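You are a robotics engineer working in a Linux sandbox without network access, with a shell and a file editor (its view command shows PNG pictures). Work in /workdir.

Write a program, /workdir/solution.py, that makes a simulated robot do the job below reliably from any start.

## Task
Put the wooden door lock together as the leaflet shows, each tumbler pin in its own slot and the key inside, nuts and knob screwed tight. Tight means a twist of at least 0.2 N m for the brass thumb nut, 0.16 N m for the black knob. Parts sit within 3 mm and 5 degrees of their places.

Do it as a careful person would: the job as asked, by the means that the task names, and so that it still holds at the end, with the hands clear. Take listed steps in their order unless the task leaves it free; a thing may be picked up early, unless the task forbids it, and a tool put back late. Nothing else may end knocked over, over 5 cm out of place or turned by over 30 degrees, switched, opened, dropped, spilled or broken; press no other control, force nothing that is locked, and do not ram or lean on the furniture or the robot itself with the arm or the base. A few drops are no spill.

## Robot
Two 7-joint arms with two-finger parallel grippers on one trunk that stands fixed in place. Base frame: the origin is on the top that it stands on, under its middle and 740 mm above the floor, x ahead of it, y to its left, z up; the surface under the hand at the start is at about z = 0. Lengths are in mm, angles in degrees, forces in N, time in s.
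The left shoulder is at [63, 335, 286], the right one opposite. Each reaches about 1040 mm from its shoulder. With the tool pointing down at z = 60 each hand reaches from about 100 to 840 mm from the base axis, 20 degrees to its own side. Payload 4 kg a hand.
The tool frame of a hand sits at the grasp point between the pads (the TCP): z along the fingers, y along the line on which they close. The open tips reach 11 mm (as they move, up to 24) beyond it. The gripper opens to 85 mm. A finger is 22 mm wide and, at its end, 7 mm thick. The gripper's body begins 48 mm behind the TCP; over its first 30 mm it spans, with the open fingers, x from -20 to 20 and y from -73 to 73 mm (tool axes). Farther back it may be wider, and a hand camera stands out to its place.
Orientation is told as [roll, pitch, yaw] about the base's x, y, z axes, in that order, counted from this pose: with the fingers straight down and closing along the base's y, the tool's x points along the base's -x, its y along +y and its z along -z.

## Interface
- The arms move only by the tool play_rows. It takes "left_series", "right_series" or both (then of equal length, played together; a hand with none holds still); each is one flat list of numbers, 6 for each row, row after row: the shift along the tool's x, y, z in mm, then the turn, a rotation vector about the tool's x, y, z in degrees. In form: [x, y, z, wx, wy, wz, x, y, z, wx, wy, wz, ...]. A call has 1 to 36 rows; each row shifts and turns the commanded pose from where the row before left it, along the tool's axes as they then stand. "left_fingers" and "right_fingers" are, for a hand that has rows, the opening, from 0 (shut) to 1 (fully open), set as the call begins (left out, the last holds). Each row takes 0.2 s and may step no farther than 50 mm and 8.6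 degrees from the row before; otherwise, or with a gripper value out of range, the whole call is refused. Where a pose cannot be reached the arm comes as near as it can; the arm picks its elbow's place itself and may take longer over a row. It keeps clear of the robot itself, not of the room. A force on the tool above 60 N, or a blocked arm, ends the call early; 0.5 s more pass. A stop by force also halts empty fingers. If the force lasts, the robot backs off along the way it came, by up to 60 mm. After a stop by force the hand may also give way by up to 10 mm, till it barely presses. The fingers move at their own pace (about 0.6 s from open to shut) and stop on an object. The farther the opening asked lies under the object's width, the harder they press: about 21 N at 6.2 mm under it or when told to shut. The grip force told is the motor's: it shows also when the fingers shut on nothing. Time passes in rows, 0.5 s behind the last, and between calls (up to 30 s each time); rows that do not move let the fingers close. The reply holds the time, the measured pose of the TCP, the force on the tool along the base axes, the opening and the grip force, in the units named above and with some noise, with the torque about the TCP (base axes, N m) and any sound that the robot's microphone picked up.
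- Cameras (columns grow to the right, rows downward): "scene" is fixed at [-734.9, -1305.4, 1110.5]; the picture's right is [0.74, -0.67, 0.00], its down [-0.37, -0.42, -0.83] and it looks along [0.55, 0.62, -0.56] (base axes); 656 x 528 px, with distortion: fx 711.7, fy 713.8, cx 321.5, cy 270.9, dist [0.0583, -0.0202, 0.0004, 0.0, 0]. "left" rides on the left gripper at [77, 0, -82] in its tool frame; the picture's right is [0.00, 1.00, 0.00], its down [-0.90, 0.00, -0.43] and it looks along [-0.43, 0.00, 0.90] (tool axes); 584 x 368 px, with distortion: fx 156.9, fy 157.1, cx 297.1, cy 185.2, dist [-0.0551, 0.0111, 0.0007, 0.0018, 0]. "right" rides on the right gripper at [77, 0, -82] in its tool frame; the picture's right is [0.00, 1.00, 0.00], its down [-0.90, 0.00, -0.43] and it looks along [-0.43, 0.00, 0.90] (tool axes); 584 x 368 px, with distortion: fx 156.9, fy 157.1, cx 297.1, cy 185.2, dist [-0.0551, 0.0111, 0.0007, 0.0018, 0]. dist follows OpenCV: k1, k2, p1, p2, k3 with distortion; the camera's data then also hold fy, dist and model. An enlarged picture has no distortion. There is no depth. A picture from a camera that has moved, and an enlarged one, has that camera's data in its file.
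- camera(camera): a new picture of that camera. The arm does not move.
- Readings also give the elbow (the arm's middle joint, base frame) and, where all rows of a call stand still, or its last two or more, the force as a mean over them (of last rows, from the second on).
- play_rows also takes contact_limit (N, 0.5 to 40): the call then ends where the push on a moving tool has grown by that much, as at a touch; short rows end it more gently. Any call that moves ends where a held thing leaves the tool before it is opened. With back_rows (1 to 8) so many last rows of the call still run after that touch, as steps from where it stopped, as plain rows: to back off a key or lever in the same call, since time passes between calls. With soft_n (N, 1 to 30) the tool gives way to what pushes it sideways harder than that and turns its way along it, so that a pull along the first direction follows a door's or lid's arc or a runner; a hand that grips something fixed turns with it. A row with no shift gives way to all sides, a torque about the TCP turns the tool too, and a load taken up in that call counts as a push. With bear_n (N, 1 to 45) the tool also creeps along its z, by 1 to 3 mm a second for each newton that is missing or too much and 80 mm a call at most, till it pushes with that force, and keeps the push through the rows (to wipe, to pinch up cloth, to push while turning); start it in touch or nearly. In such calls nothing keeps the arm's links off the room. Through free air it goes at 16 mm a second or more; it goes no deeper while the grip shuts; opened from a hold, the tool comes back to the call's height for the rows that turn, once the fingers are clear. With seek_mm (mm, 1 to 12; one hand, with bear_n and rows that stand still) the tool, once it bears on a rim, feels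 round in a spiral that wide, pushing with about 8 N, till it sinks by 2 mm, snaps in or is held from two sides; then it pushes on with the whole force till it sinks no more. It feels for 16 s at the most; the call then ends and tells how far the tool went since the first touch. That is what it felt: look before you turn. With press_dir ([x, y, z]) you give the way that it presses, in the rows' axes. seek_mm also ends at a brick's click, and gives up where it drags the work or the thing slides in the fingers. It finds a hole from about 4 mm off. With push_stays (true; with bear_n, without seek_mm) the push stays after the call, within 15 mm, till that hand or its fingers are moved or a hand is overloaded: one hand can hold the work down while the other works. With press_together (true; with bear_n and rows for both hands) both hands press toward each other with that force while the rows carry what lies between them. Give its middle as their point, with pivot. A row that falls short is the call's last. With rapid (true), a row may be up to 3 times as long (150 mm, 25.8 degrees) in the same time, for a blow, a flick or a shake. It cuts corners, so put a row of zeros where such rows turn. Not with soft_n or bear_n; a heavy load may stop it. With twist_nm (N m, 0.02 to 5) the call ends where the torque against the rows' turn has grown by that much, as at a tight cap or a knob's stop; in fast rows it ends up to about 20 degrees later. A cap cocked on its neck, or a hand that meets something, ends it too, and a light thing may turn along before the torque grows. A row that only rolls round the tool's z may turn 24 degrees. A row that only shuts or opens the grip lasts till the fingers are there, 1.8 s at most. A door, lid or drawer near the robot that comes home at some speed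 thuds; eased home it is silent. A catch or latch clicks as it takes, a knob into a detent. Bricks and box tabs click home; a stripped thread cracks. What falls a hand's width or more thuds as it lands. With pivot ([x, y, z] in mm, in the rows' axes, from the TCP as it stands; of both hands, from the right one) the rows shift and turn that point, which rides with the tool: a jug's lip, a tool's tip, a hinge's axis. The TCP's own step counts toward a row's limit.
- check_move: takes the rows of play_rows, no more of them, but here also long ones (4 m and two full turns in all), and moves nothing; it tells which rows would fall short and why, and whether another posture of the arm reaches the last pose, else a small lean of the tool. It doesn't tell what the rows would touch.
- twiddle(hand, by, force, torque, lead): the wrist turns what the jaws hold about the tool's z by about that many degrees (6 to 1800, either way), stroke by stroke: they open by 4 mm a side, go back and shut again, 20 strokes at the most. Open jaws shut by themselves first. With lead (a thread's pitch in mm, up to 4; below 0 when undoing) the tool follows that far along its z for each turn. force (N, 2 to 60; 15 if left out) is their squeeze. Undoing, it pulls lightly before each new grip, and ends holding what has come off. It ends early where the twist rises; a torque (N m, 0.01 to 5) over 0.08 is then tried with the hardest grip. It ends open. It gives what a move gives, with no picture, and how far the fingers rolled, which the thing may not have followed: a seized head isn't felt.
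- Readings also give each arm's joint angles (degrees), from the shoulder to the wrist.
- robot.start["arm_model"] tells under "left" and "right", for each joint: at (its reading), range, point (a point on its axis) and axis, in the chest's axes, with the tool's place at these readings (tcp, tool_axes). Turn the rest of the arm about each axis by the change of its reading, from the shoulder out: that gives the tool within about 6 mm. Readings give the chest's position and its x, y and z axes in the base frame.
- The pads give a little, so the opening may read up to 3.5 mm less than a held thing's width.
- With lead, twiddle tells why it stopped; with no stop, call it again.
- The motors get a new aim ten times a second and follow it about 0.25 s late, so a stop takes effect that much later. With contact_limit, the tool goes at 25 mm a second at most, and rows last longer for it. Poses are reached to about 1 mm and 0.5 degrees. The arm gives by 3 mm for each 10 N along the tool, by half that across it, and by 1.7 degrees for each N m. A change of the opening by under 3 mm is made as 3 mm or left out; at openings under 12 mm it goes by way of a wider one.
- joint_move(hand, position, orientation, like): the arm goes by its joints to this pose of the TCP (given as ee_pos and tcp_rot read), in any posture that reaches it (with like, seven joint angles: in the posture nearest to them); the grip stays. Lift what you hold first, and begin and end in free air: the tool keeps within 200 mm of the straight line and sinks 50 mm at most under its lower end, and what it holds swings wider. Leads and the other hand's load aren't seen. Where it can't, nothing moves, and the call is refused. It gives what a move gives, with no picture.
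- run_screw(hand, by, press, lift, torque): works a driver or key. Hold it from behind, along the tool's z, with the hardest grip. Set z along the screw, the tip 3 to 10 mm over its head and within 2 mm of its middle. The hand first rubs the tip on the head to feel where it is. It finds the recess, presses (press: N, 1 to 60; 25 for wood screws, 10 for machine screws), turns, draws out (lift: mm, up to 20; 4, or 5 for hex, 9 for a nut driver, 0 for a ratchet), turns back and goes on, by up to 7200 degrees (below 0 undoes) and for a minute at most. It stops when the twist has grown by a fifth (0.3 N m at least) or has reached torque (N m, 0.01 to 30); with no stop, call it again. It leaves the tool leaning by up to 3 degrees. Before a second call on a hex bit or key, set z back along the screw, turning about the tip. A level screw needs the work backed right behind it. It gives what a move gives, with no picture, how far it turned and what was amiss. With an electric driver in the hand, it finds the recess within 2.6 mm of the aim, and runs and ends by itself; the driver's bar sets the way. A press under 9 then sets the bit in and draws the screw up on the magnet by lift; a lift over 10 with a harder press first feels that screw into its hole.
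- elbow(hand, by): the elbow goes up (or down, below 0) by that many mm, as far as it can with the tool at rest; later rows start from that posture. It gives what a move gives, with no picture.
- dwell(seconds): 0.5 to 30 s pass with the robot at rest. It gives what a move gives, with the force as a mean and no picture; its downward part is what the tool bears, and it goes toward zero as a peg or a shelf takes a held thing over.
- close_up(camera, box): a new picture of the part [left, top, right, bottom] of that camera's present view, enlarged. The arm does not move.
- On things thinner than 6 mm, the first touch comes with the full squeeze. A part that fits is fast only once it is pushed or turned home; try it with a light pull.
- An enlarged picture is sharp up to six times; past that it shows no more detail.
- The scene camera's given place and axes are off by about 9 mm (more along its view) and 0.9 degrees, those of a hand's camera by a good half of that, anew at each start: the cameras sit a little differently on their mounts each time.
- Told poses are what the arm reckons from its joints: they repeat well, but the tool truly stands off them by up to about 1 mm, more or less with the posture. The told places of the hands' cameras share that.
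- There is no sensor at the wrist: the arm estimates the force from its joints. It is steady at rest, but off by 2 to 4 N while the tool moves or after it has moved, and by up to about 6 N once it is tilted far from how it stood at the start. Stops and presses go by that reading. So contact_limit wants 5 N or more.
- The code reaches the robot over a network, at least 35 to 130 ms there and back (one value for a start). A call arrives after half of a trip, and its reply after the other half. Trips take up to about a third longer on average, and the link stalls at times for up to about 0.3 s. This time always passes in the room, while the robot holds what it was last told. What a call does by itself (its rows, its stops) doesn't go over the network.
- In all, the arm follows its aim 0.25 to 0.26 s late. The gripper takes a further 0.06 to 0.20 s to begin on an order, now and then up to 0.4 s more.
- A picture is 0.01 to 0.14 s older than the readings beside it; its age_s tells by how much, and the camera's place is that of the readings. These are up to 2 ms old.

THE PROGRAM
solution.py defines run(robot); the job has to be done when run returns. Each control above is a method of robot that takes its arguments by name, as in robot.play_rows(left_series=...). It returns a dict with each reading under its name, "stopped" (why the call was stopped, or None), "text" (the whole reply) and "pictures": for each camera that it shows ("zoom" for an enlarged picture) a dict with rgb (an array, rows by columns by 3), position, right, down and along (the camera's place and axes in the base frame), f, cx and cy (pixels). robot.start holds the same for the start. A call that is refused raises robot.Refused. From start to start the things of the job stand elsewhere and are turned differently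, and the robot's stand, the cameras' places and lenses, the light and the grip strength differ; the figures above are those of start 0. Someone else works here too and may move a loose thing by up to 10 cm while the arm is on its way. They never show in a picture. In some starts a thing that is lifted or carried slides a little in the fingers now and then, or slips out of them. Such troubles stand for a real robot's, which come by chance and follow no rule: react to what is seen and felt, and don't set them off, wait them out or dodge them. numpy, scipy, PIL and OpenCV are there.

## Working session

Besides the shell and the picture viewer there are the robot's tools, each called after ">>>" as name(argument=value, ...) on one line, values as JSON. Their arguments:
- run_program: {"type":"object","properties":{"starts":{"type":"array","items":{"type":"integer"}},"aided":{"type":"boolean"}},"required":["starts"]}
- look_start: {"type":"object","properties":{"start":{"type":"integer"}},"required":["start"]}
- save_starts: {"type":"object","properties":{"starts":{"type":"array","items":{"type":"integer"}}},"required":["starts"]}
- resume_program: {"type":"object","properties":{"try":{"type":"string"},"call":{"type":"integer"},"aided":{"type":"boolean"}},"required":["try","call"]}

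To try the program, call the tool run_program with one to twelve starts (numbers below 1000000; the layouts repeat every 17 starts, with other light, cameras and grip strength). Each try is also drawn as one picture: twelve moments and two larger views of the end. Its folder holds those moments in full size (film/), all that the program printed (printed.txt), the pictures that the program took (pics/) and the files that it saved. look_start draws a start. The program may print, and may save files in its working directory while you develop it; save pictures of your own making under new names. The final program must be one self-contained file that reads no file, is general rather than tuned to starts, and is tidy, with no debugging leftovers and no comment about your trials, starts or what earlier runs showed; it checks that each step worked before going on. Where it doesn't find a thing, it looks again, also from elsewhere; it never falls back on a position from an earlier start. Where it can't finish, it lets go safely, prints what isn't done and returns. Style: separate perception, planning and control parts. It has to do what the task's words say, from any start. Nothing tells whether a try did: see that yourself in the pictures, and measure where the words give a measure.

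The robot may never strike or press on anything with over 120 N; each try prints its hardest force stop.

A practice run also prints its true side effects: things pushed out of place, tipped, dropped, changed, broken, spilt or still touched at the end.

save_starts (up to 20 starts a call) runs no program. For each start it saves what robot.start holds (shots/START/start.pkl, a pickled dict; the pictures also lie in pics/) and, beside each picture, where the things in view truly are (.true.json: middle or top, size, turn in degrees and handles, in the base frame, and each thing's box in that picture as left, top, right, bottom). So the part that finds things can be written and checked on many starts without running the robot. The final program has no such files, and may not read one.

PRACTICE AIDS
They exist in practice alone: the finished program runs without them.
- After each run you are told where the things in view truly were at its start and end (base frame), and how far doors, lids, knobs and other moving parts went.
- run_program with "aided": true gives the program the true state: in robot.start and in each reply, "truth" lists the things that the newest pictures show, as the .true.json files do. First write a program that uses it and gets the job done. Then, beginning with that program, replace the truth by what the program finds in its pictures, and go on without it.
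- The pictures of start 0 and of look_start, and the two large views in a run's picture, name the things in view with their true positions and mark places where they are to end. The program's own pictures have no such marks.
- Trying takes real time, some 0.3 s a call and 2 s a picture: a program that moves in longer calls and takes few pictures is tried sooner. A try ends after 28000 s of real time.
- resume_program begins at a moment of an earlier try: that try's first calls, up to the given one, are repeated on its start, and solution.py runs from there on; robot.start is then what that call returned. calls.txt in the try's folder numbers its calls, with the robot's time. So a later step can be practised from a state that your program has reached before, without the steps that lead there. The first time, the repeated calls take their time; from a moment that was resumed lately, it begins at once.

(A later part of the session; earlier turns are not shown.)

```bash
cd /workdir; awk '$1>905 && $1<975' runs/023_start52/log.txt | cut -c1-220; echo; awk '$1>350 && $1<425' runs/023_start54/log.txt | cut -c1-220; cat dev/t_perch.py; cat dev/v.py
```

```text
  905.2 #561 resting nut [0.08 -0.01 -0.18 | 0.01 0.02 -0.06] 0.96
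  905.2 #561 kept 190_resting
  906.6 #562 gripped 24.1 39.9
  908.2 #564 held nut [-0.16 0.43 -0.03 | -0.01 -0.00 0.00] 1.0 24.1
  908.2 #564 kept 191_held
  913.5 #568 SETBACK INJECTED drop [513.70 46.90 121.20 | -167.10 -66.67 0.06] 0.0
  919.2 #577 kept 192_wide
  919.2 #578 lead nut [548.33 228.92 12.77 | 0.66 90.01 -0.66] 0.46 -> [548.18 228.13 12.78 | -2.93 89.98 2.93] 0.5 0.44
  919.2 #578 kept 193_lead
  919.2 #579 lead nut [437.07 -43.58 -0.00 | 0.00 -0.00 -0.00] 0.32 -> [434.90 -45.16 0.00 | -0.00 -0.00 -0.00] 0.12 0.1
  919.2 #579 kept 194_lead
  919.2 #580 lead nut [433.16 -46.63 14.00 | 0.00 180.00 -0.00] 0.27 -> [475.24 -5.36 37.63 | 15.05 -156.49 33.26] 0.22 0.22
  919.2 #580 kept 195_lead
  919.2 #581 lead nut [485.29 215.93 12.73 | 55.76 76.89 -55.78] 0.24 -> [479.27 215.02 12.76 | 42.89 82.38 -42.90] 0.25 0.2
  919.2 #581 kept 196_lead
  928.4 #586 kept 197_wide
  928.4 #587 lead nut [465.36 170.21 12.72 | -76.33 64.44 76.33] 0.25 -> [464.47 170.94 12.70 | -71.00 68.16 71.00] 0.31 0.22
  928.4 #587 kept 198_lead
  935.9 #592 kept 199_wide
  935.9 #593 lead nut [684.39 126.98 14.00 | 0.03 -180.00 -0.00] 0.55 -> [680.86 124.73 13.95 | 0.01 -179.99 0.01] 0.33 0.33
  935.9 #593 kept 200_lead
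  935.9 #594 lead nut [637.42 128.97 12.75 | -19.48 88.46 19.48] 0.29 -> [636.83 129.74 12.76 | -13.45 89.26 13.45] 0.27 0.24
  935.9 #594 kept 201_lead
  935.9 #595 lead nut [436.27 195.70 12.76 | 71.88 67.57 -71.88] 0.29 -> [436.64 198.00 12.75 | 72.78 66.95 -72.80] 0.29 0.24
  935.9 #595 kept 202_lead
  935.9 #596 lead nut [650.06 128.42 12.78 | -37.72 84.14 37.73] 0.27 -> [649.28 128.02 12.80 | -36.56 84.49 36.57] 0.36 0.17
  935.9 #596 kept 203_lead
  935.9 #597 perch nut [668.42 207.98 14.92 | -43.02 3.40 13.96] 0.41 -> [668.49 211.66 12.29 | -35.76 3.57 12.70] 0.43 0.89
  935.9 #597 kept 204_perch
  935.9 #598 perch nut [677.41 216.56 17.95 | 31.34 -31.95 -78.76] 0.39 -> [676.62 214.99 17.61 | 28.02 -32.02 -83.71] 0.29 0.89
  935.9 #598 kept 205_perch
  935.9 #599 perch nut [672.36 208.25 15.05 | -16.80 -65.58 -112.84] 0.39 -> [671.56 208.12 14.90 | -17.30 -64.84 -113.99] 0.36 0.89
  935.9 #599 kept 206_perch
  951.2 #601 kept 207_wide
  951.2 #602 lead nut [493.20 213.11 12.73 | -74.47 65.76 74.49] 0.42 -> [485.44 214.28 12.75 | -75.74 64.88 75.74] 0.54 0.48
  951.2 #602 kept 208_lead
  951.2 #603 lead nut [590.84 212.96 12.76 | -71.91 67.55 71.91] 0.37 -> [590.87 212.86 12.77 | -71.36 67.91 71.38] 0.27 0.24
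  951.2 #603 kept 209_lead
  951.2 #604 lead nut [602.71 213.26 12.75 | -71.40 67.89 71.41] 0.31 -> [601.07 213.10 12.75 | -71.39 67.88 71.41] 0.28 0.25
  951.2 #604 kept 210_lead
  951.2 #605 lead nut [506.30 210.63 12.76 | -70.79 68.29 70.80] 0.31 -> [510.18 209.95 12.78 | -69.03 69.42 69.05] 0.4 0.35
  951.2 #605 kept 211_lead
  962.2 #610 kept 212_wide
  962.2 #611 lead nut [499.69 215.25 12.75 | -66.15 71.24 66.15] 0.4 -> [519.51 222.81 44.61 | -59.68 94.24 75.31] 0.6 0.48
  962.2 #611 kept 213_lead
  967.0 #613 kept 214_wide
  967.0 #614 lead nut [490.35 216.25 12.74 | -57.16 76.21 57.16] 0.31 -> [494.58 216.43 12.75 | -66.80 70.84 66.80] 0.4 0.4
  967.0 #614 kept 215_lead
  967.0 #615 perch nut [529.93 168.00 32.88 | -92.75 45.07 33.87] 0.21 -> [531.81 168.69 38.53 | -96.39 44.10 35.03] 0.18 0.88
  967.0 #615 kept 216_perch
  967.0 #616 perch nut [521.61 160.95 24.97 | -104.10 39.93 27.40] 0.2 -> [521.68 159.37 20.46 | -107.24 40.68 26.84] 0.2 0.88
  967.0 #616 kept 217_perch
  967.0 #616 HUNT nut [520.05 229.68 43.43 | -59.68 94.24 75.31] 0.48 []
  967.0 #616 PLAN nut left  tilt 0.0 (0, 0, np.float64(35.5), [120, 120]) 19.43 45.5

  352.6 #185 SETBACK INJECTED drop [412.80 -112.60 141.30 | 22.11 -161.70 17.62] 0.0
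  358.6 #194 kept 048_wide
  358.6 #195 lead black pin [330.05 39.16 7.00 | 70.70 68.36 -70.70] 0.29 -> [329.77 39.21 6.97 | 70.69 68.37 -70.69] 0.28 0.28
  358.6 #195 kept 049_lead
  358.6 #196 lead black pin [367.35 37.93 6.99 | 70.66 68.39 -70.65] 0.23 -> [367.34 37.99 6.95 | 70.85 68.25 -70.80] 0.26 0.26
  358.6 #196 kept 050_lead
  358.6 #197 lead black pin [329.35 39.77 6.97 | 80.49 -61.27 80.51] 0.22 -> [331.26 41.15 6.95 | 79.57 -61.99 79.58] 0.2 0.2
  358.6 #197 kept 051_lead
  369.2 #202 kept 052_wide
  369.2 #203 lead black pin [251.34 -167.91 7.01 | -0.05 -90.00 -0.05] 0.33 -> [251.31 -169.79 7.00 | -0.13 -90.00 -0.13] 0.27 0.14
  369.2 #203 kept 053_lead
  369.2 #204 lead black pin [543.37 -266.72 0.02 | -0.01 -0.02 -4.68] 0.23 -> [544.86 -263.87 0.07 | -0.01 -0.03 -3.56] 0.25 0.22
  369.2 #204 kept 054_lead
  369.2 #205 lead black pin [485.64 -166.17 -0.00 | -0.00 -0.01 -176.68] 0.22 -> [486.82 -168.27 -0.01 | 0.02 0.02 -174.48] 0.23 0.12
  369.2 #205 kept 055_lead
  369.2 #206 lead black pin [474.96 -161.88 0.03 | 0.01 0.00 160.12] 0.22 -> [474.74 -164.60 -0.02 | 0.01 0.01 161.14] 0.2 0.17
  369.2 #206 kept 056_lead
  384.1 #211 kept 057_wide
  384.1 #212 lead black pin [368.50 35.33 7.08 | 69.07 69.42 -69.10] 0.54 -> [369.50 36.02 7.05 | 70.88 68.24 -70.89] 0.39 0.33
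  384.1 #212 kept 058_lead
  384.1 #213 lead black pin [361.08 23.91 7.02 | -70.52 -68.49 -70.51] 0.35 -> [360.56 24.61 7.05 | -70.85 -68.30 -70.82] 0.26 0.26
  384.1 #213 kept 059_lead
  384.1 #214 lead black pin [368.13 12.92 7.02 | -71.98 -67.50 -71.97] 0.33 -> [370.62 13.34 7.03 | -65.27 -71.75 -65.27] 0.18 0.16
  384.1 #214 kept 060_lead
  384.1 #215 lead black pin [238.25 22.41 -0.01 | -0.01 0.01 85.63] 0.32 -> [237.97 24.18 -0.06 | 0.00 0.00 88.11] 0.28 0.25
  384.1 #215 kept 061_lead
  384.1 #216 perch black pin [379.81 -183.03 44.40 | -9.97 1.55 -3.22] 0.32 -> [380.32 -182.54 44.98 | -9.79 -1.73 -2.24] 0.37 0.68
  384.1 #216 kept 062_perch
  384.1 #217 perch black pin [377.26 -179.78 48.73 | 0.41 90.98 -21.28] 0.24 -> [377.69 -179.70 49.44 | 0.20 92.83 -20.97] 0.23 0.0
  384.1 #217 kept 063_perch
  404.2 #219 kept 064_wide
  404.2 #220 lead black pin [436.88 -214.98 7.00 | 3.97 89.94 -3.97] 0.26 -> [436.22 -213.14 7.00 | 12.40 89.38 -12.40] 0.14 0.12
  404.2 #220 kept 065_lead
  404.2 #221 lead black pin [451.52 -175.59 -0.01 | -0.00 0.01 179.66] 0.24 -> [448.52 -175.40 -0.01 | 0.00 -0.01 -178.41] 0.07 0.06
  404.2 #221 kept 066_lead
  410.1 #223 kept 067_wide
  410.1 #224 lead black pin [445.41 -195.36 7.00 | 0.05 90.00 -0.05] 0.21 -> [445.56 -195.68 7.02 | 0.03 90.00 -0.03] 0.21 0.18
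  410.1 #224 kept 068_lead
  410.1 #225 lead black pin [453.92 -162.54 21.14 | 164.89 9.66 1.25] 0.2 -> [452.62 -162.53 21.29 | 164.50 14.99 1.92] 0.28 0.25
  410.1 #225 kept 069_lead
  420.6 #227 kept 070_wide
  420.6 #228 lead black pin [445.55 -239.21 21.14 | 0.71 -178.43 -23.26] 0.23 -> [445.43 -238.79 21.14 | 0.80 -178.42 -23.26] 0.2 0.19
  420.6 #228 kept 071_lead
  420.6 #229 lead black pin [445.58 -231.47 21.14 | 0.73 -178.43 -23.26] 0.22 -> [445.46 -231.18 21.14 | 0.80 -178.42 -23.26] 0.2 0.19
  420.6 #229 kept 072_lead
  420.6 #230 lead black pin [440.66 -218.97 7.00 | 1.27 90.00 -1.26] 0.21 -> [440.98 -219.51 7.01 | 2.22 89.99 -2.24] 0.17 0.15
  420.6 #230 kept 073_lead
  420.6 #231 perch black pin [368.07 -108.26 49.06 | 3.74 13.92 88.64] 0.41 -> [367.67 -108.21 49.51 | 3.13 13.33 88.70] 0.42 0.0
  420.6 #231 kept 074_perch
  420.6 #232 perch black pin [407.97 -126.41 46.38 | 8.99 -91.20 -15.00] 0.25 -> [407.49 -126.69 46.77 | 11.73 -93.95 -17.14] 0.34 0.0
  420.6 #232 kept 075_perch
  420.6 #233 perch black pin [291.84 -165.37 37.69 | 13.94 -14.61 175.09] 0.25 -> [290.48 -165.94 36.25 | 10.55 -10.57 178.19] 0.23 0.0
  420.6 #233 kept 076_perch
  420.6 #233 HUNT black pin [380.00 -180.49 56.80 | -9.79 -1.73 -2.24] 0.34 [{'centre': [375.0, -183.0, 47.0], 'yaw': -90.0, 'tilt': 90, 'foot_top_z': [27.0, 66.0]}]
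from t_stereo import *
for run,k in [a.split(':') for a in sys.argv[1:]]:
    D=[load_wide(f) for f in hunt_files(run,int(k))]; d,_,kind,covers,T=D[0]; t0=time.time(); shape=kind.shape
    res=find_perched(kind,[x[1] for x in D],d['place'],d['reach']+shape.radius,covers)
    print(run,k,kind.name,len(D),round(time.time()-t0),'s truth',[(t['centre'],t['yaw'],t['tilt']) for t in T][:4])
    for p,sup in distinct(res,5,12)[:4]: print('   %.2f'%sup,carry(p,shape.middle).round(),'yaw %.0f tilt %.0f'%(heading(p),np.degrees(np.arccos(p[2,2]))))
from common import *
# usage: v.py run_folder cols numbers...
run=sys.argv[1]; ims=[]
for n in sys.argv[3:]:
    f=glob.glob(f'/workdir/runs/{run}/k/{int(n):03d}_*')[0]; d=pickle.load(open(f,'rb'))
    for p in map(unpack,d['pictures']):
        sh=KINDS[d['kind']].shape if 'kind' in d else LOCK
        im=overlay(p,[(sh,d['pose'],(0,255,0))]) if d.get('pose') is not None else p.rgb.copy()
        cv2.putText(im,f.split('/')[-1][:-4],(5,15),0,0.5,(255,255,0),1); ims.append(im)
save(ims,int(sys.argv[2]))
```

```bash
cd /workdir/dev; cat t_drop.py t_state.py; cat t_stereo.py | head -40; cat common.py; ls ../runs/023_start58/st | tr '\n' ' '
```

```text
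from t_plan import *
def state(s,k):
    job=make(s); shop=job.shop
    for seat in SEATS[:k]:
        shop.put_in(next(p for p in shop.parts if p.kind is seat.kind and not p.seat),seat)
    job.scout.recover=lambda *a:None
    return job,next(p for p in shop.parts if p.kind is SEATS[k].kind and not p.seat)
def dropped(job,part,rng,mode):
    shop=job.shop; kind=part.kind; things=shop.covers(part); sk=np.r_[kind.shape.skin,kind.shape.creases[0]]
    def gap(p): return clearance(carry(p,sk),things,floor=-1e9)
    while True:
        r=rng.integers(len(kind.rests)); rest=kind.rests[r]
        if mode=='lock': xy=carry(shop.lock,np.r_[rng.uniform([-150,-95],[150,95]),0])
        else: a=rng.random(); xy=(1-a)*place_of(part.pose)+a*place_of(shop.lock)+rng.normal(size=3)*60
        p=shift(*xy[:2])@spin(Z,rng.uniform(0,360))@rest
        if mode=='lock':
            h=80.0
            while h>0 and gap(lifted(p,h))>0.2: h-=max(0.2,gap(lifted(p,h))-0.1)
            if h<=0: continue
            p=lifted(p,h); P=carry(p,sk); d=np.min([s.distance(carry(inv(a),P)) for s,a in things],0); C=P[d<1][:,:2]
            try: ok=Delaunay(C+rng.normal(size=C.shape)*1.0).find_simplex(carry(p,kind.shape.core).mean(0)[:2])>=0
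            except Exception: ok=False
            if ok: return p,r
        elif gap(p)>0:
            if mode=='roll':
                w=np.exp(1j*rng.uniform(0,6.28)); w=shift(w.real,w.imag); n=0
                while n<150 and gap(w@p)>0.2: p=w@p; n+=1
                if n==150: continue
            return p,r
if __name__=='__main__':
  mode,k,n=sys.argv[1],int(sys.argv[2]),int(sys.argv[3]); seeds=[int(x) for x in sys.argv[4:]] or range(n)
  for i in seeds:
    rng=np.random.default_rng(i+100*k); s=int(rng.integers(17)); job,part=state(s,k); shop=job.shop; seat=SEATS[k]
    p,r=dropped(job,part,rng,mode)
    for o in shop.parts:
        if o is not part and o.kind is part.kind and not o.seat: o.pose=None
    shop.note_place(part,p); out=[]; t0=time.time(); at=carry(inv(shop.lock)@p,part.kind.shape.middle).round()
    for _ in range(6):
        try: T=job.plan(seat)
        except Setback as e: out.append('!!FAIL'); break
        if T is None: out.append('in'); break
        out.append(f"{T.side[0]} t{lean(T.pick.pose@T.pick.hold):.0f}>{lean(T.put.pose@T.put.hold) if T.put else -1:.0f} w{T.width:.0f}+{T.pick.opening-T.width:.0f} L{np.degrees(np.arccos(np.clip((T.put or T.pick).pose[2,2],-1,1))):.0f} c{T.cost:.0f}|")
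        if T.seat: break
        shop.note_place(part,fallen(part.kind,(T.put or T.pick).pose))
    print(i,'lay',s,part.kind.name,'rest',r,at,f'yaw {heading(inv(shop.lock)@p@inv(part.kind.rests[r])):.0f} {time.time()-t0:.0f}s',*out,flush=True)
from t_plan import *
def load(run,st):
    r=R(); r.Refused=Exception
    return load_state(r,pickle.load(open(f'/workdir/runs/{run}/st/{st}.pkl','rb')))
if __name__=='__main__':
    job,_=load('021_start40','0563'); shop=job.shop
    true=shift(481,308)@spin(Z,1)@shift(0,-96,0)@LEAFLET_LEAN
    print('leaflet',show(inv(true)@shop.leaflet))
    T=job.plan(job.empty_seats()[0]); arm=shop.arms[T.side]; K=arm.kinematics
    print(describe(T),T.pick.posture,T.put.posture,show(T.pick.pose@T.pick.hold))
    def report(start,way,opening,load):
        for a,b in zip([start]+way,way):
            print('leg',a,b)
            for j in np.linspace(a,b,9):
                tool=K.forward(j); body=K.body(j); d=LEAFLET.distance(carry(inv(true),body[:-3]))
                print('  ',place_of(tool).round(),'hand',round(LEAFLET.distance(carry(inv(true)@tool,hand_skin(opening))).min()),'link',d.argmin(),round(d.min()-46))
    w=next(Router(shop.room(arm,parked=False),arm.joints,T.pick.posture,36).ways()); report(arm.joints,w,36,None)
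    T.part.pose=None
    w=next(Router(shop.room(arm,parked=False),T.pick.posture,T.put.posture,26).ways()); report(T.pick.posture,w,26,None)
from t_tumble import *
def hunt_files(run,first):
    L=open(f'/workdir/runs/{run}/log.txt').read().split('\n'); i=next(i for i,l in enumerate(L) if f'{first:03d}_wide' in l); out=[]
    for l in L[i:]:
        if 'HUNT' in l: break
        if '_wide' in l: out.append(f"/workdir/runs/{run}/k/{l.split()[-1]}.pkl")
    return out
def relief(stands,centre,half,cell=1.5,heights=np.arange(0,100,2.0)):
    ax=np.arange(-half,half,cell); size=(len(ax),len(ax)); places=carry(centre,grid(ax,ax,[0.0]))
    tones={p:cv2.GaussianBlur(p.tone,(0,0),max(0.3,0.35*cell*p.scale(place_of(centre)))) for P in stands for p in P}
    hands={}
    for p in tones:
        yy,xx=np.mgrid[0:p.lens.size[1]:4,0:p.lens.size[0]:4]; rays=np.c_[(np.c_[xx.ravel(),yy.ravel()]-p.lens.centre)/p.lens.focal,np.ones(xx.size)]
        hands[p]=cv2.resize(p.shows(carry(p.eye,rays*230)).reshape(xx.shape).astype(np.uint8),None,fx=4,fy=4,interpolation=cv2.INTER_NEAREST)
    box=lambda a,s=2.0:cv2.GaussianBlur(a,(0,0),s)
    S=[]
    for h in heights:
        V=[]
        for P in stands:
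            im=np.zeros((*size,3),np.float32); ok=np.zeros(size,bool)
            for p in P:
                px=p.project(places+h*Z).reshape(*size,2); m=sample(hands[p],px,cv2.INTER_NEAREST)>0
                im[m]=sample(tones[p],px)[m]; ok|=m
            im=im-box(im,2.5); V.append((im,box((im*im).sum(2)),cv2.erode(ok.astype(np.uint8),np.ones((7,7)))))
        num=den=0
        for (a,aa,oa),(b,bb,ob) in itertools.combinations(V,2):
            w=oa*ob; num=num+w*2*box((a*b).sum(2))/(aa+bb+3); den=den+w
        S.append(num/(den+0.3))
    S=np.array(S); return places,heights[S.argmax(0)],S.max(0),size
if __name__=='__main__':
  ims=[]
  for run,k in [a.split(':') for a in sys.argv[1:]]:
    D=[load_wide(f) for f in hunt_files(run,int(k))]; d,_,kind,covers,T=D[0]; t0=time.time()
    half=240; places,H,Q,size=relief([x[1] for x in D],shift(*d['place'][:2]),half)
    pts=places+H.reshape(-1,1)*Z; dist=np.min([s.distance(carry(inv(p),pts)) for s,p in covers]+[pts[:,2]],0).reshape(size)
    im=cv2.applyColorMap(np.clip(H*2.55,0,255).astype(np.uint8),cv2.COLORMAP_TURBO)[...,::-1].copy(); im[Q<0.6]=0
    im2=im.copy(); im2[dist<4]//=5; ims+=[im,im2]; print(run,len(D),[place_of(x[1][0].eye).round() for x in D],round(time.time()-t0))
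  save(ims[0::2]+ims[1::2],len(ims)//2)
import sys,pickle,time,json,glob; sys.path.insert(0,'/workdir/dev')
from prog import *
def truth(s):
    T={}
    for c in ['scene','left','right']:
        for t in json.load(open(f'/workdir/shots/{s%17}/pics/000_{c}.true.json'))['things']: T[(t['name'],tuple(t['centre']))]=t
    return list(T.values())
SH={'notched sliding bar':BAR,'toothed wooden key':KEY,'lock front board':BOARD,'brass thumb nut':NUT,'black knob':KNOB,**{c+' tumbler pin':PINS[c] for c in PINS}}
def tpose(t): return shift(*t['centre'][:2])@spin(Z,t['yaw'])
def surveys():
    for f in sorted(glob.glob('/workdir/runs/012*/survey.pkl')+glob.glob('/workdir/runs/*/k/*survey.pkl')):
        s=int(f.split('start')[1].split('/')[0]); d=pickle.load(open(f,'rb'))
        yield s,d,[unpack(p) for p in d['pictures']]
def overlay(p,items,k=1):
    im=cv2.resize(p.rgb,None,fx=k,fy=k,interpolation=cv2.INTER_CUBIC) if k!=1 else p.rgb.copy()
    for shape,pose,col in items:
        P,_=shape.edges_from(carry(inv(pose),place_of(p.eye))); P=carry(pose,P); P=P[p.shows(P)]
        for q in p.project(P): cv2.circle(im,tuple(np.round((q*k+(k-1)/2)*16).astype(int).tolist()),10,col,-1,cv2.LINE_AA,4)
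    return im
def save(ims,cols,name='a'):
    h=max(i.shape[0] for i in ims); w=max(i.shape[1] for i in ims)
    M=np.zeros((h*((len(ims)+cols-1)//cols),w*cols,3),np.uint8)
    for i,im in enumerate(ims): M[(i//cols)*h:(i//cols)*h+im.shape[0],(i%cols)*w:(i%cols)*w+im.shape[1]]=im
    cv2.imwrite(f'/workdir/pics/{name}.png',M[...,::-1])
0037.pkl 0043h.pkl 0060.pkl 0074h.pkl 0091.pkl 0116.pkl 0136.pkl 0157.pkl 0184.pkl 0197h.pkl 0216.pkl 0220.pkl 0239.pkl 0262.pkl 0287.pkl 0297h.pkl 0308.pkl 0313.pkl 0338.pkl 0352h.pkl 0373.pkl 0393.pkl 0399.pkl 0423.pkl 0452.pkl 0460.pkl 0480h.pkl 0490.pkl 0497.pkl 0517.pkl 0535.pkl 0553.pkl 0571.pkl 0589.pkl 0607.pkl 0625.pkl 0643.pkl 0661.pkl 0679.pkl 0697.pkl 0709h.pkl 0740.pkl 0747.pkl 0766.pkl 0784.pkl 0802.pkl 
```

```bash
cd /workdir/dev; python3 v.py 023_start52 4 192 197 199; ls *.png | head -20
```

```text
ls: cannot access '*.png': No such file or directory
```

View /workdir/pics/a.png

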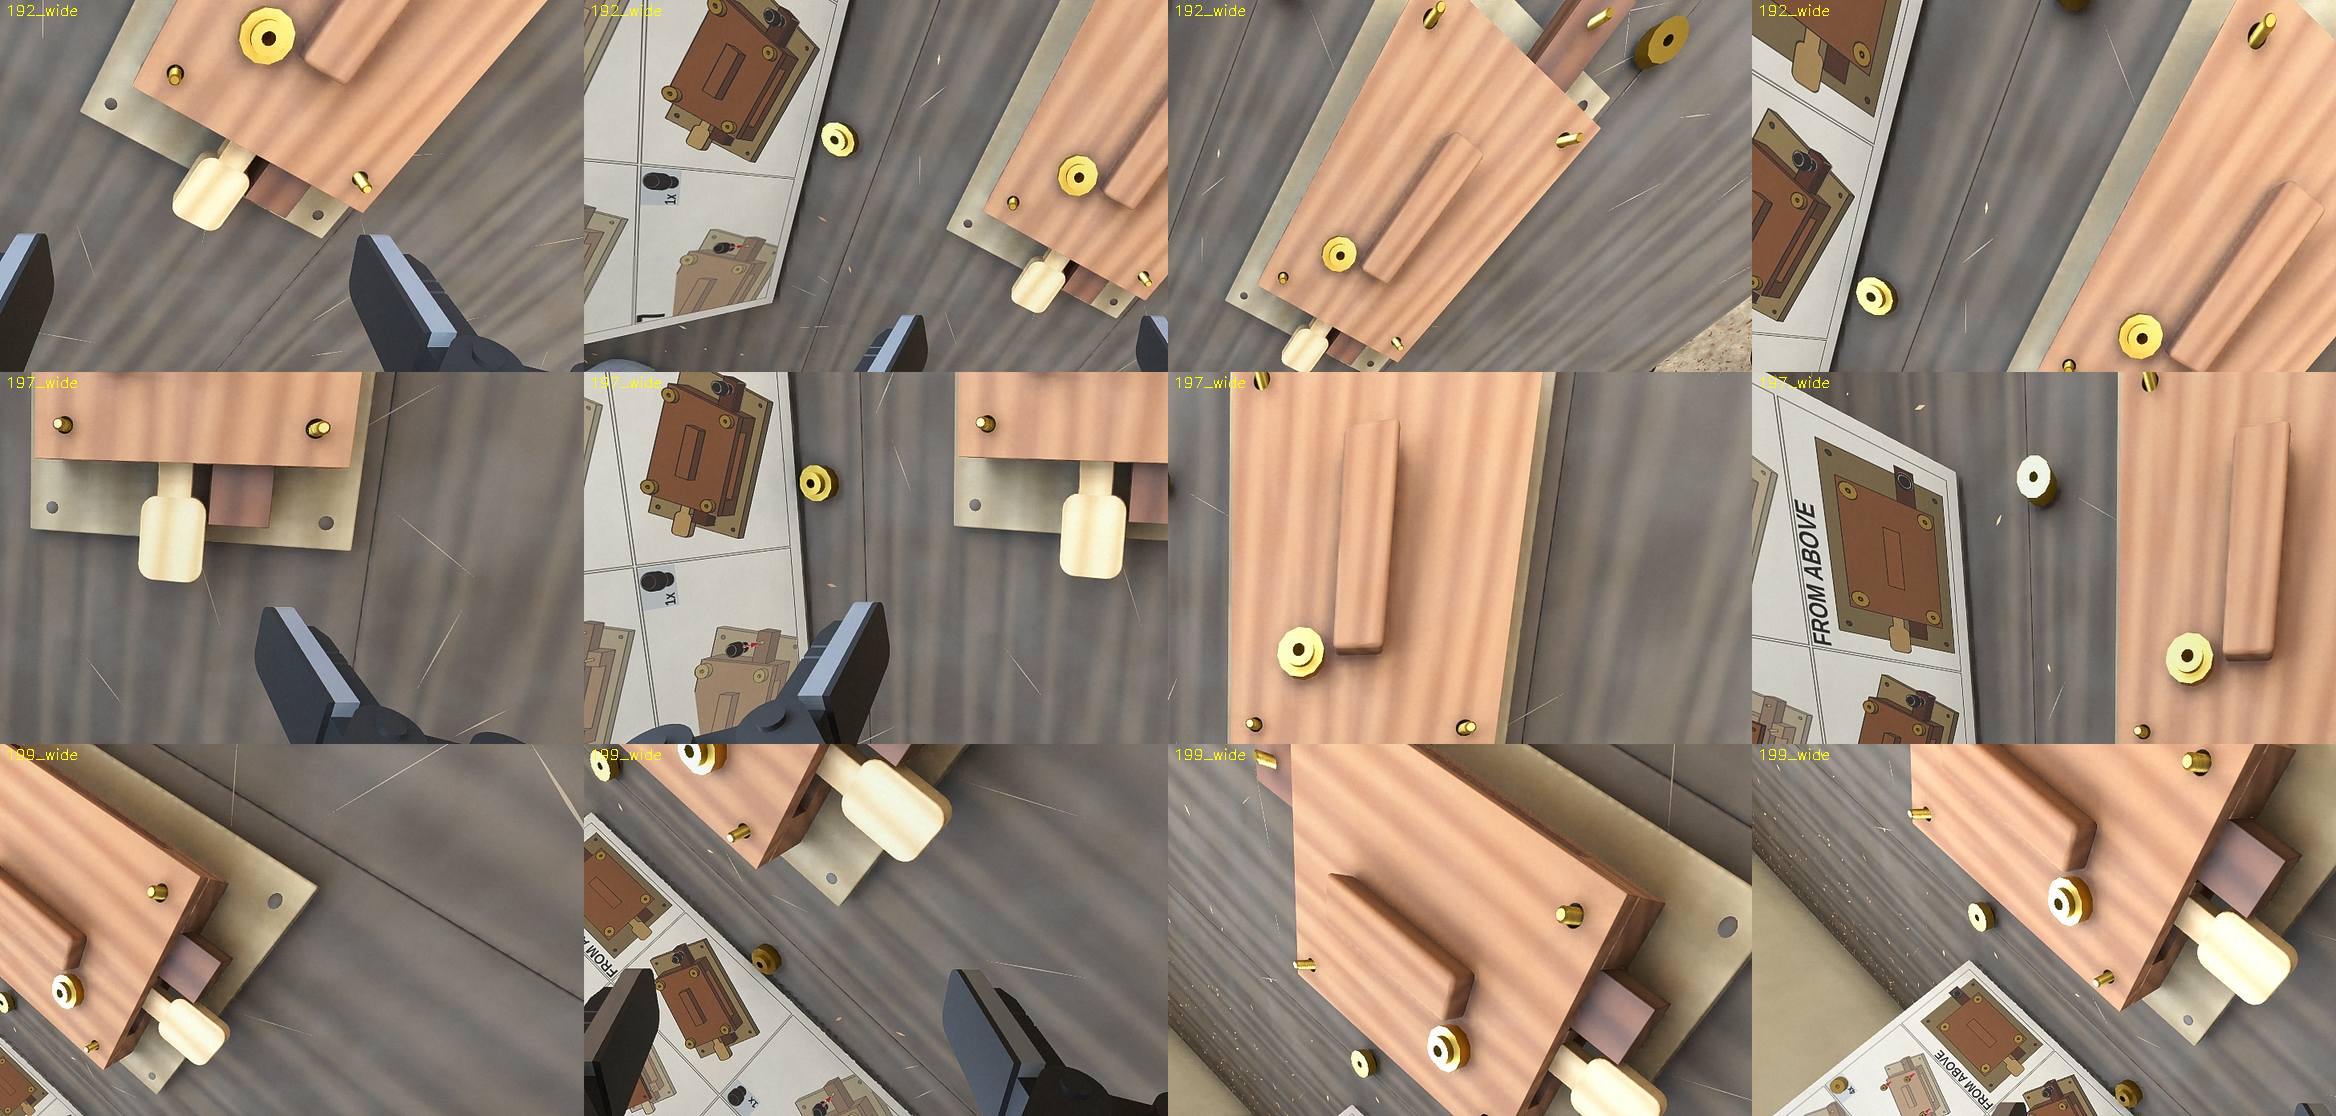

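```bash
cd /workdir/dev; python3 v.py 023_start54 4 48 52 57 62 64 67 70
```

```text
(no output)
```

View /workdir/pics/a.png

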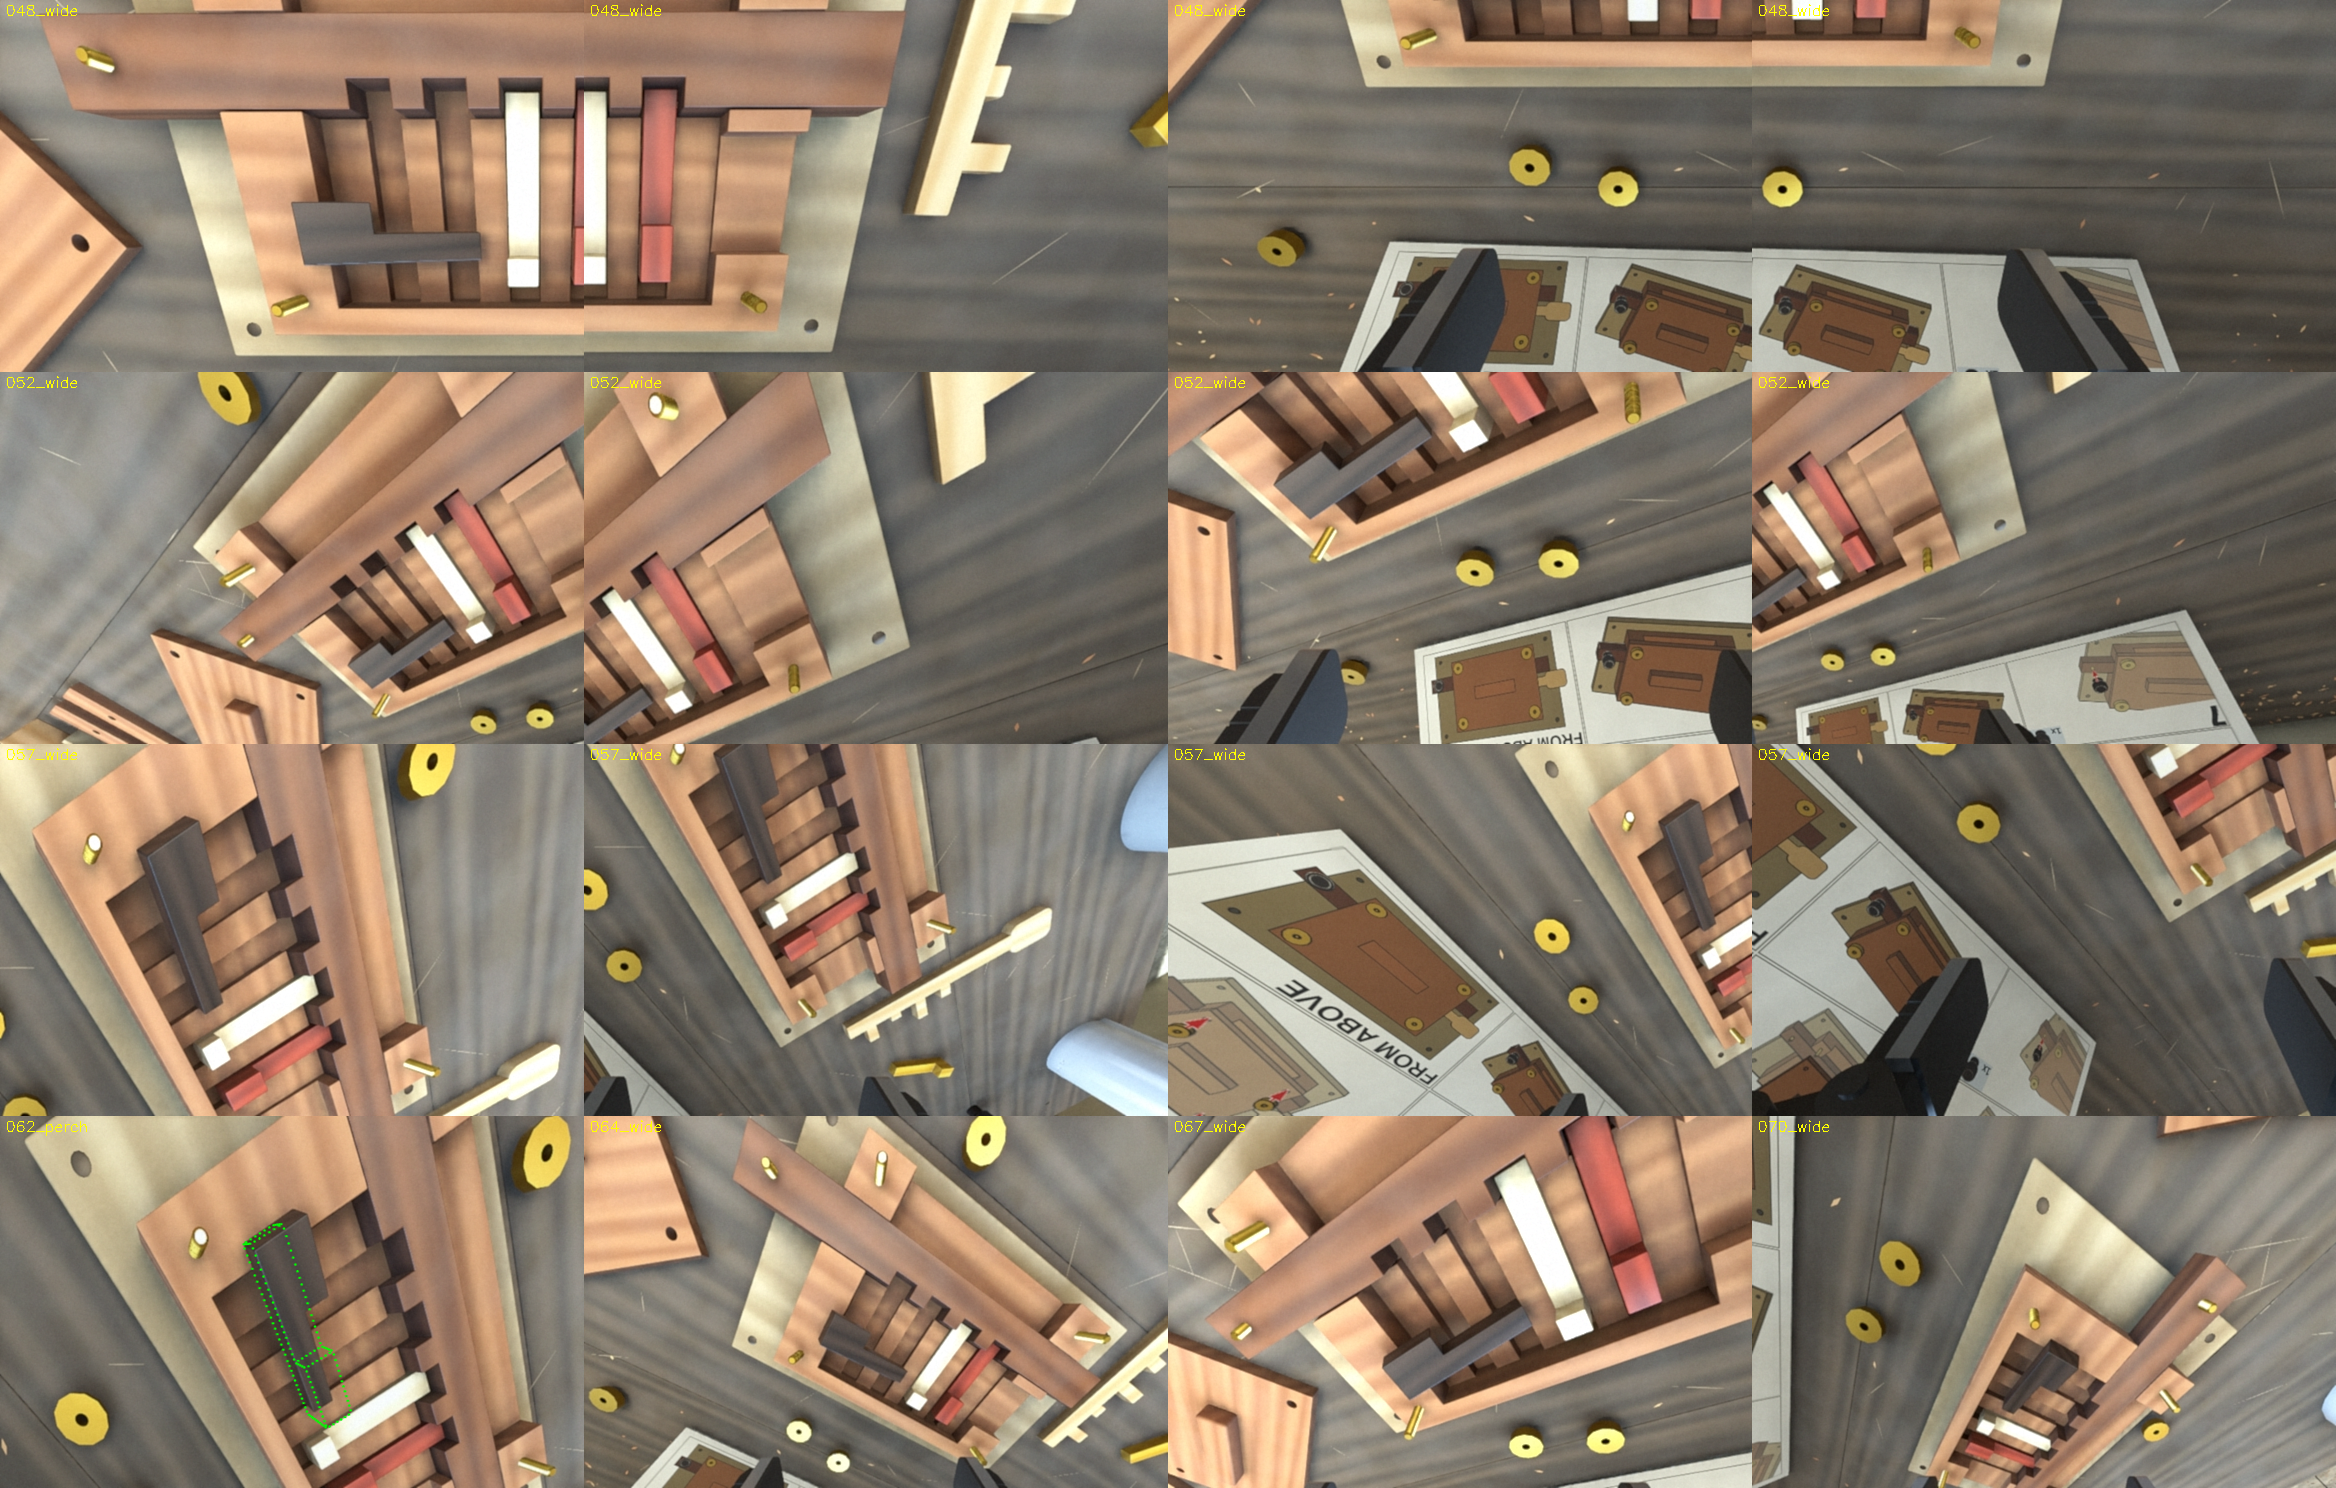

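```bash
cd /workdir/dev; cat t_tumble.py | head -20; cd ..; grep -H "HUNT" runs/02[23]*/log.txt | awk -F'[][]' '{print}' | grep -E "pin|nut|knob" | cut -c1-200 | head -40; grep -c perch runs/02[23]*/log.txt
```

```text
from common import *
import prog
WORD={"front board": "front board", "bar": "sliding bar", "key": "key", "nut": "nut", "knob": "knob"}
def load_wide(f):
    d=pickle.load(open(f,'rb')); P=[unpack(p) for p in d['pictures']]; kind=KINDS[d['kind']]
    covers=[]
    for b,dr,p in d['others']:
        s=next((s for s in [LOCK,LEAFLET]+[k.shape for k in KINDS.values()]+[t[0] for t in TRUNK] if s.boxes.shape==b.shape and s.drums.shape==dr.shape and np.allclose(s.boxes,b) and np.allclose(s.drums,dr)),None) or Shape(b.reshape(-1,6),dr)
        covers.append((s,p))
    w=WORD.get(kind.name,kind.name.replace(' pin',' tumbler'))
    return d,P,kind,covers,[t for t in d['truth'] or [] if w in t['name']]
def tumbles(shape):
    k=np.arange(1500)+0.5; z=1-2*k/1500; a=k*2.39996; U=np.r_[np.eye(3)[::-1],-np.eye(3),np.c_[np.sqrt(1-z*z)*np.cos(a),np.sqrt(1-z*z)*np.sin(a),z]]
    C=shape.corners-shape.middle; H=U@C.T; kept=[]
    for i in np.argsort(np.ptp(H,axis=1)):
        if np.ptp(H[i])<115 and all(U[i]@U[j]<np.cos(np.radians(24)) or np.abs(H[i]-H[j]).max()>20 for j in kept): kept.append(i)
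    out=[]
    for u in U[kept]:
        R=np.eye(4); R[:3,:3]=Rotation.align_vectors([Z],[u])[0].as_matrix(); out.append(R@shift(*-shape.core.mean(0)))
    return out
runs/022_start0/log.txt:  214.9 #113 HUNT red pin [459.95 14.64 6.18 | -18.08 88.67 18.08] 0.97 [{'centre': [471.0, 19.0, 7.0], 'yaw': 30.0, 'tilt': 90, 'foot_top_z': [0.0, 14.0]}]
runs/022_start0/log.txt:  376.1 #205 HUNT cream pin [399.09 -58.00 6.44 | 64.56 -72.54 64.14] 0.96 [{'centre': [398.0, -70.0, 7.0], 'yaw': 74.0, 'tilt': 90, 'foot_top_z': [0.0, 14.0]}]
runs/022_start0/log.txt:  535.7 #294 HUNT black pin [566.43 -37.97 5.84 | -112.43 26.87 112.55] 0.91 [{'centre': [556.0, -33.0, 7.0], 'yaw': 160.0, 'tilt': 90, 'foot_top_z': [0.0, 14.0]}]
runs/022_start0/log.txt:  656.6 #367 HUNT yellow pin [540.16 -94.20 6.60 | 110.70 -28.90 111.09] 1.0 [{'centre': [550.0, -100.0, 7.0], 'yaw': 143.0, 'tilt': 90, 'foot_top_z': [0.0, 14.0]}]
runs/022_start0/log.txt:  787.4 #430 HUNT yellow pin [184.89 -157.93 -0.39 | 0.04 -0.19 31.02] 0.97 [{'centre': [186.0, -158.0, 12.0], 'yaw': 31.0, 'tilt': 0, 'foot_top_z': [0.0, 24.0]}]
runs/022_start0/log.txt:  941.0 #545 HUNT nut [544.52 -182.59 0.02 | -0.01 0.01 0.01] 1.0 [{'centre': [544.0, -183.0, 7.0], 'yaw': -47.0, 'tilt': 0, 'foot_top_z': [0.0, 14.0]}]
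runs/022_start0/log.txt: 1011.2 #579 HUNT nut [571.72 -213.79 12.83 | 67.77 70.27 -67.74] 0.93 [{'centre': [544.0, -183.0, 7.0], 'yaw': -47.0, 'tilt': 0, 'foot_top_z': [0.0, 14.0]}]
runs/022_start22/log.txt:  208.3 #108 HUNT cream pin [221.58 -28.84 0.56 | -0.13 -0.33 -29.08] 0.95 [{'centre': [222.0, -29.0, 12.0], 'yaw': -29.0, 'tilt': 0, 'foot_top_z': [0.0, 24.0]}]
runs/022_start22/log.txt:  245.9 #131 HUNT cream pin [561.96 52.20 50.16 | 65.41 65.41 -106.25] 0.92 [{'centre': [558.0, 41.0, 53.0], 'yaw': -164.0, 'tilt': 75, 'foot_top_z': [31.0, 75.0]}]
runs/022_start22/log.txt:  407.2 #219 HUNT black pin [403.50 -162.57 6.55 | -50.68 79.71 50.47] 0.94 [{'centre': [410.0, -152.0, 7.0], 'yaw': 71.0, 'tilt': 90, 'foot_top_z': [0.0, 14.0]}]
runs/022_start22/log.txt:  460.6 #240 HUNT black pin [482.62 -174.84 6.76 | 110.00 30.16 -110.19] 0.86 [{'centre': [473.0, -181.0, 7.0], 'yaw': -144.0, 'tilt': 90, 'foot_top_z': [0.0, 14.0]}]
runs/022_start22/log.txt:  587.3 #311 HUNT yellow pin [424.20 46.41 7.64 | 12.79 -89.15 12.80] 0.88 [{'centre': [413.0, 43.0, 7.0], 'yaw': 7.0, 'tilt': 90, 'foot_top_z': [0.0, 14.0]}]
runs/022_start28/log.txt:  122.1 #42 HUNT nut [500.58 -345.29 0.33 | -0.03 -0.01 -0.01] 0.92 [{'centre': [500.0, -345.0, 7.0], 'yaw': -16.0, 'tilt': 0, 'foot_top_z': [0.0, 14.0]}]
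runs/023_start52/log.txt:  240.4 #118 HUNT red pin [461.21 41.60 28.19 | -0.23 0.71 -27.11] 0.85 [{'centre': [462.0, 41.0, 28.0], 'yaw': -27.0, 'tilt': 0, 'foot_top_z': [16.0, 40.0]}]
runs/023_start52/log.txt:  371.1 #201 HUNT cream pin [592.48 17.06 39.08 | 42.65 81.95 -42.99] 0.86 [{'centre': [592.0, 17.0, 39.0], 'yaw': -33.0, 'tilt': 90, 'foot_top_z': [32.0, 46.0]}]
runs/023_start52/log.txt:  524.0 #297 HUNT black pin [494.77 188.52 6.08 | 51.58 -79.03 51.49] 0.9 [{'centre': [496.0, 187.0, 7.0], 'yaw': 59.0, 'tilt': 90, 'foot_top_z': [0.0, 14.0]}]
runs/023_start52/log.txt:  881.4 #555 HUNT nut [463.89 196.00 6.38 | -0.03 0.00 0.02] 0.88 []
runs/023_start52/log.txt:  967.0 #616 HUNT nut [520.05 229.68 43.43 | -59.68 94.24 75.31] 0.48 []
runs/023_start52/log.txt: 1802.5 #1047 HUNT nut [-112.84 145.83 15.13 | 6.27 77.10 24.09] 0.59 [{'centre': [502.0, 54.0, 69.0], 'yaw': -121.0, 'tilt': 0, 'foot_top_z': [62.0, 76.0]}]
runs/023_start52/log.txt: 1818.6 #1057 HUNT nut [-121.88 -165.93 12.72 | 119.14 15.76 -119.31] 0.59 [{'centre': [502.0, 54.0, 69.0], 'yaw': -121.0, 'tilt': 0, 'foot_top_z': [62.0, 76.0]}]
runs/023_start52/log.txt: 1972.1 #1157 HUNT nut [-172.19 -164.16 12.73 | -11.94 89.57 11.90] 0.68 [{'centre': [502.0, 54.0, 69.0], 'yaw': -121.0, 'tilt': 0, 'foot_top_z': [62.0, 76.0]}]
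runs/023_start52/log.txt: 2047.9 #1202 HUNT nut [-181.27 -169.50 12.74 | -11.75 89.57 11.72] 0.62 [{'centre': [502.0, 54.0, 69.0], 'yaw': -121.0, 'tilt': 0, 'foot_top_z': [62.0, 76.0]}]
runs/023_start52/log.txt: 2161.7 #1239 HUNT nut [-237.63 -197.12 12.73 | -11.53 89.35 11.57] 0.62 [{'centre': [502.0, 54.0, 69.0], 'yaw': -121.0, 'tilt': 0, 'foot_top_z': [62.0, 76.0]}]
runs/023_start52/log.txt: 2302.1 #1318 HUNT nut [-295.89 -100.31 12.72 | -11.58 89.41 11.59] 0.61 [{'centre': [502.0, 54.0, 69.0], 'yaw': -121.0, 'tilt': 0, 'foot_top_z': [62.0, 76.0]}]
runs/023_start52/log.txt: 2521.1 #1440 HUNT nut [-267.19 92.67 12.75 | 119.10 15.96 -119.15] 0.58 [{'centre': [502.0, 54.0, 69.0], 'yaw': -121.0, 'tilt': 0, 'foot_top_z': [62.0, 76.0]}]
runs/023_start52/log.txt: 2656.2 #1535 HUNT nut [-362.17 84.91 12.76 | -7.11 89.80 7.11] 0.47 [{'centre': [502.0, 54.0, 69.0], 'yaw': -121.0, 'tilt': 0, 'foot_top_z': [62.0, 76.0]}]
runs/023_start52/log.txt: 2825.8 #1615 HUNT nut [-364.44 -73.04 12.38 | -25.47 78.58 -5.40] 0.65 [{'centre': [502.0, 54.0, 69.0], 'yaw': -121.0, 'tilt': 0, 'foot_top_z': [62.0, 76.0]}]
runs/023_start52/log.txt: 2928.6 #1677 HUNT nut [-232.01 125.03 12.85 | 119.31 15.66 -119.29] 0.58 [{'centre': [502.0, 54.0, 69.0], 'yaw': -121.0, 'tilt': 0, 'foot_top_z': [62.0, 76.0]}]
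runs/023_start52/log.txt: 3067.9 #1770 HUNT nut [-218.58 77.35 13.76 | 100.51 0.21 -113.24] 0.53 [{'centre': [502.0, 54.0, 69.0], 'yaw': -121.0, 'tilt': 0, 'foot_top_z': [62.0, 76.0]}]
runs/023_start54/log.txt:  284.0 #138 HUNT cream pin [518.11 -14.94 12.64 | -0.08 0.23 -16.18] 0.99 [{'centre': [520.0, -15.0, 12.0], 'yaw': -16.0, 'tilt': 0, 'foot_top_z': [0.0, 24.0]}]
runs/023_start54/log.txt:  420.6 #233 HUNT black pin [380.00 -180.49 56.80 | -9.79 -1.73 -2.24] 0.34 [{'centre': [375.0, -183.0, 47.0], 'yaw': -90.0, 'tilt': 90, 'foot_top_z': [27.0, 66.0]}]
runs/023_start54/log.txt:  489.5 #260 HUNT black pin [270.25 28.94 24.71 | 68.30 -79.76 70.16] 0.62 [{'centre': [375.0, -183.0, 47.0], 'yaw': -90.0, 'tilt': 90, 'foot_top_z': [27.0, 66.0]}]
runs/023_start54/log.txt:  568.3 #310 HUNT black pin [265.64 34.31 31.42 | 54.37 -70.36 82.69] 0.68 [{'centre': [375.0, -183.0, 47.0], 'yaw': -90.0, 'tilt': 90, 'foot_top_z': [27.0, 66.0]}]
runs/023_start54/log.txt:  726.9 #397 HUNT black pin [251.04 4.02 20.34 | -2.09 97.88 -1.95] 0.64 [{'centre': [375.0, -183.0, 47.0], 'yaw': -90.0, 'tilt': 90, 'foot_top_z': [27.0, 66.0]}]
runs/023_start54/log.txt:  869.3 #478 HUNT black pin [249.00 3.29 6.38 | 3.71 101.43 2.86] 0.62 [{'centre': [375.0, -183.0, 47.0], 'yaw': -90.0, 'tilt': 90, 'foot_top_z': [27.0, 66.0]}]
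runs/023_start54/log.txt:  945.0 #529 HUNT black pin [251.69 7.90 30.05 | -13.21 96.43 -12.78] 0.76 [{'centre': [375.0, -183.0, 47.0], 'yaw': -90.0, 'tilt': 90, 'foot_top_z': [27.0, 66.0]}]
runs/023_start54/log.txt: 1023.3 #574 HUNT black pin [248.91 2.36 15.15 | 5.07 96.72 4.01] 0.74 [{'centre': [375.0, -183.0, 47.0], 'yaw': -90.0, 'tilt': 90, 'foot_top_z': [27.0, 66.0]}]
runs/023_start54/log.txt: 1082.0 #598 HUNT black pin [250.59 3.05 19.63 | 5.70 98.28 4.81] 0.78 [{'centre': [375.0, -183.0, 47.0], 'yaw': -90.0, 'tilt': 90, 'foot_top_z': [27.0, 66.0]}]
runs/023_start54/log.txt: 1246.5 #699 HUNT black pin [245.03 5.68 6.98 | 0.05 89.74 -0.07] 0.5 [{'centre': [375.0, -183.0, 47.0], 'yaw': -90.0, 'tilt': 90, 'foot_top_z': [27.0, 66.0]}]
runs/023_start54/log.txt: 1434.8 #800 HUNT black pin [246.48 6.48 29.44 | -14.36 91.69 -13.76] 0.57 [{'centre': [375.0, -183.0, 47.0], 'yaw': -90.0, 'tilt': 90, 'foot_top_z': [27.0, 66.0]}]
runs/022_start0/log.txt:0
runs/022_start20/log.txt:0
runs/022_start22/log.txt:0
runs/022_start25/log.txt:0
runs/022_start28/log.txt:0
runs/022_start32/log.txt:0
runs/023_start52/log.txt:98
runs/023_start54/log.txt:94
runs/023_start58/log.txt:2
```

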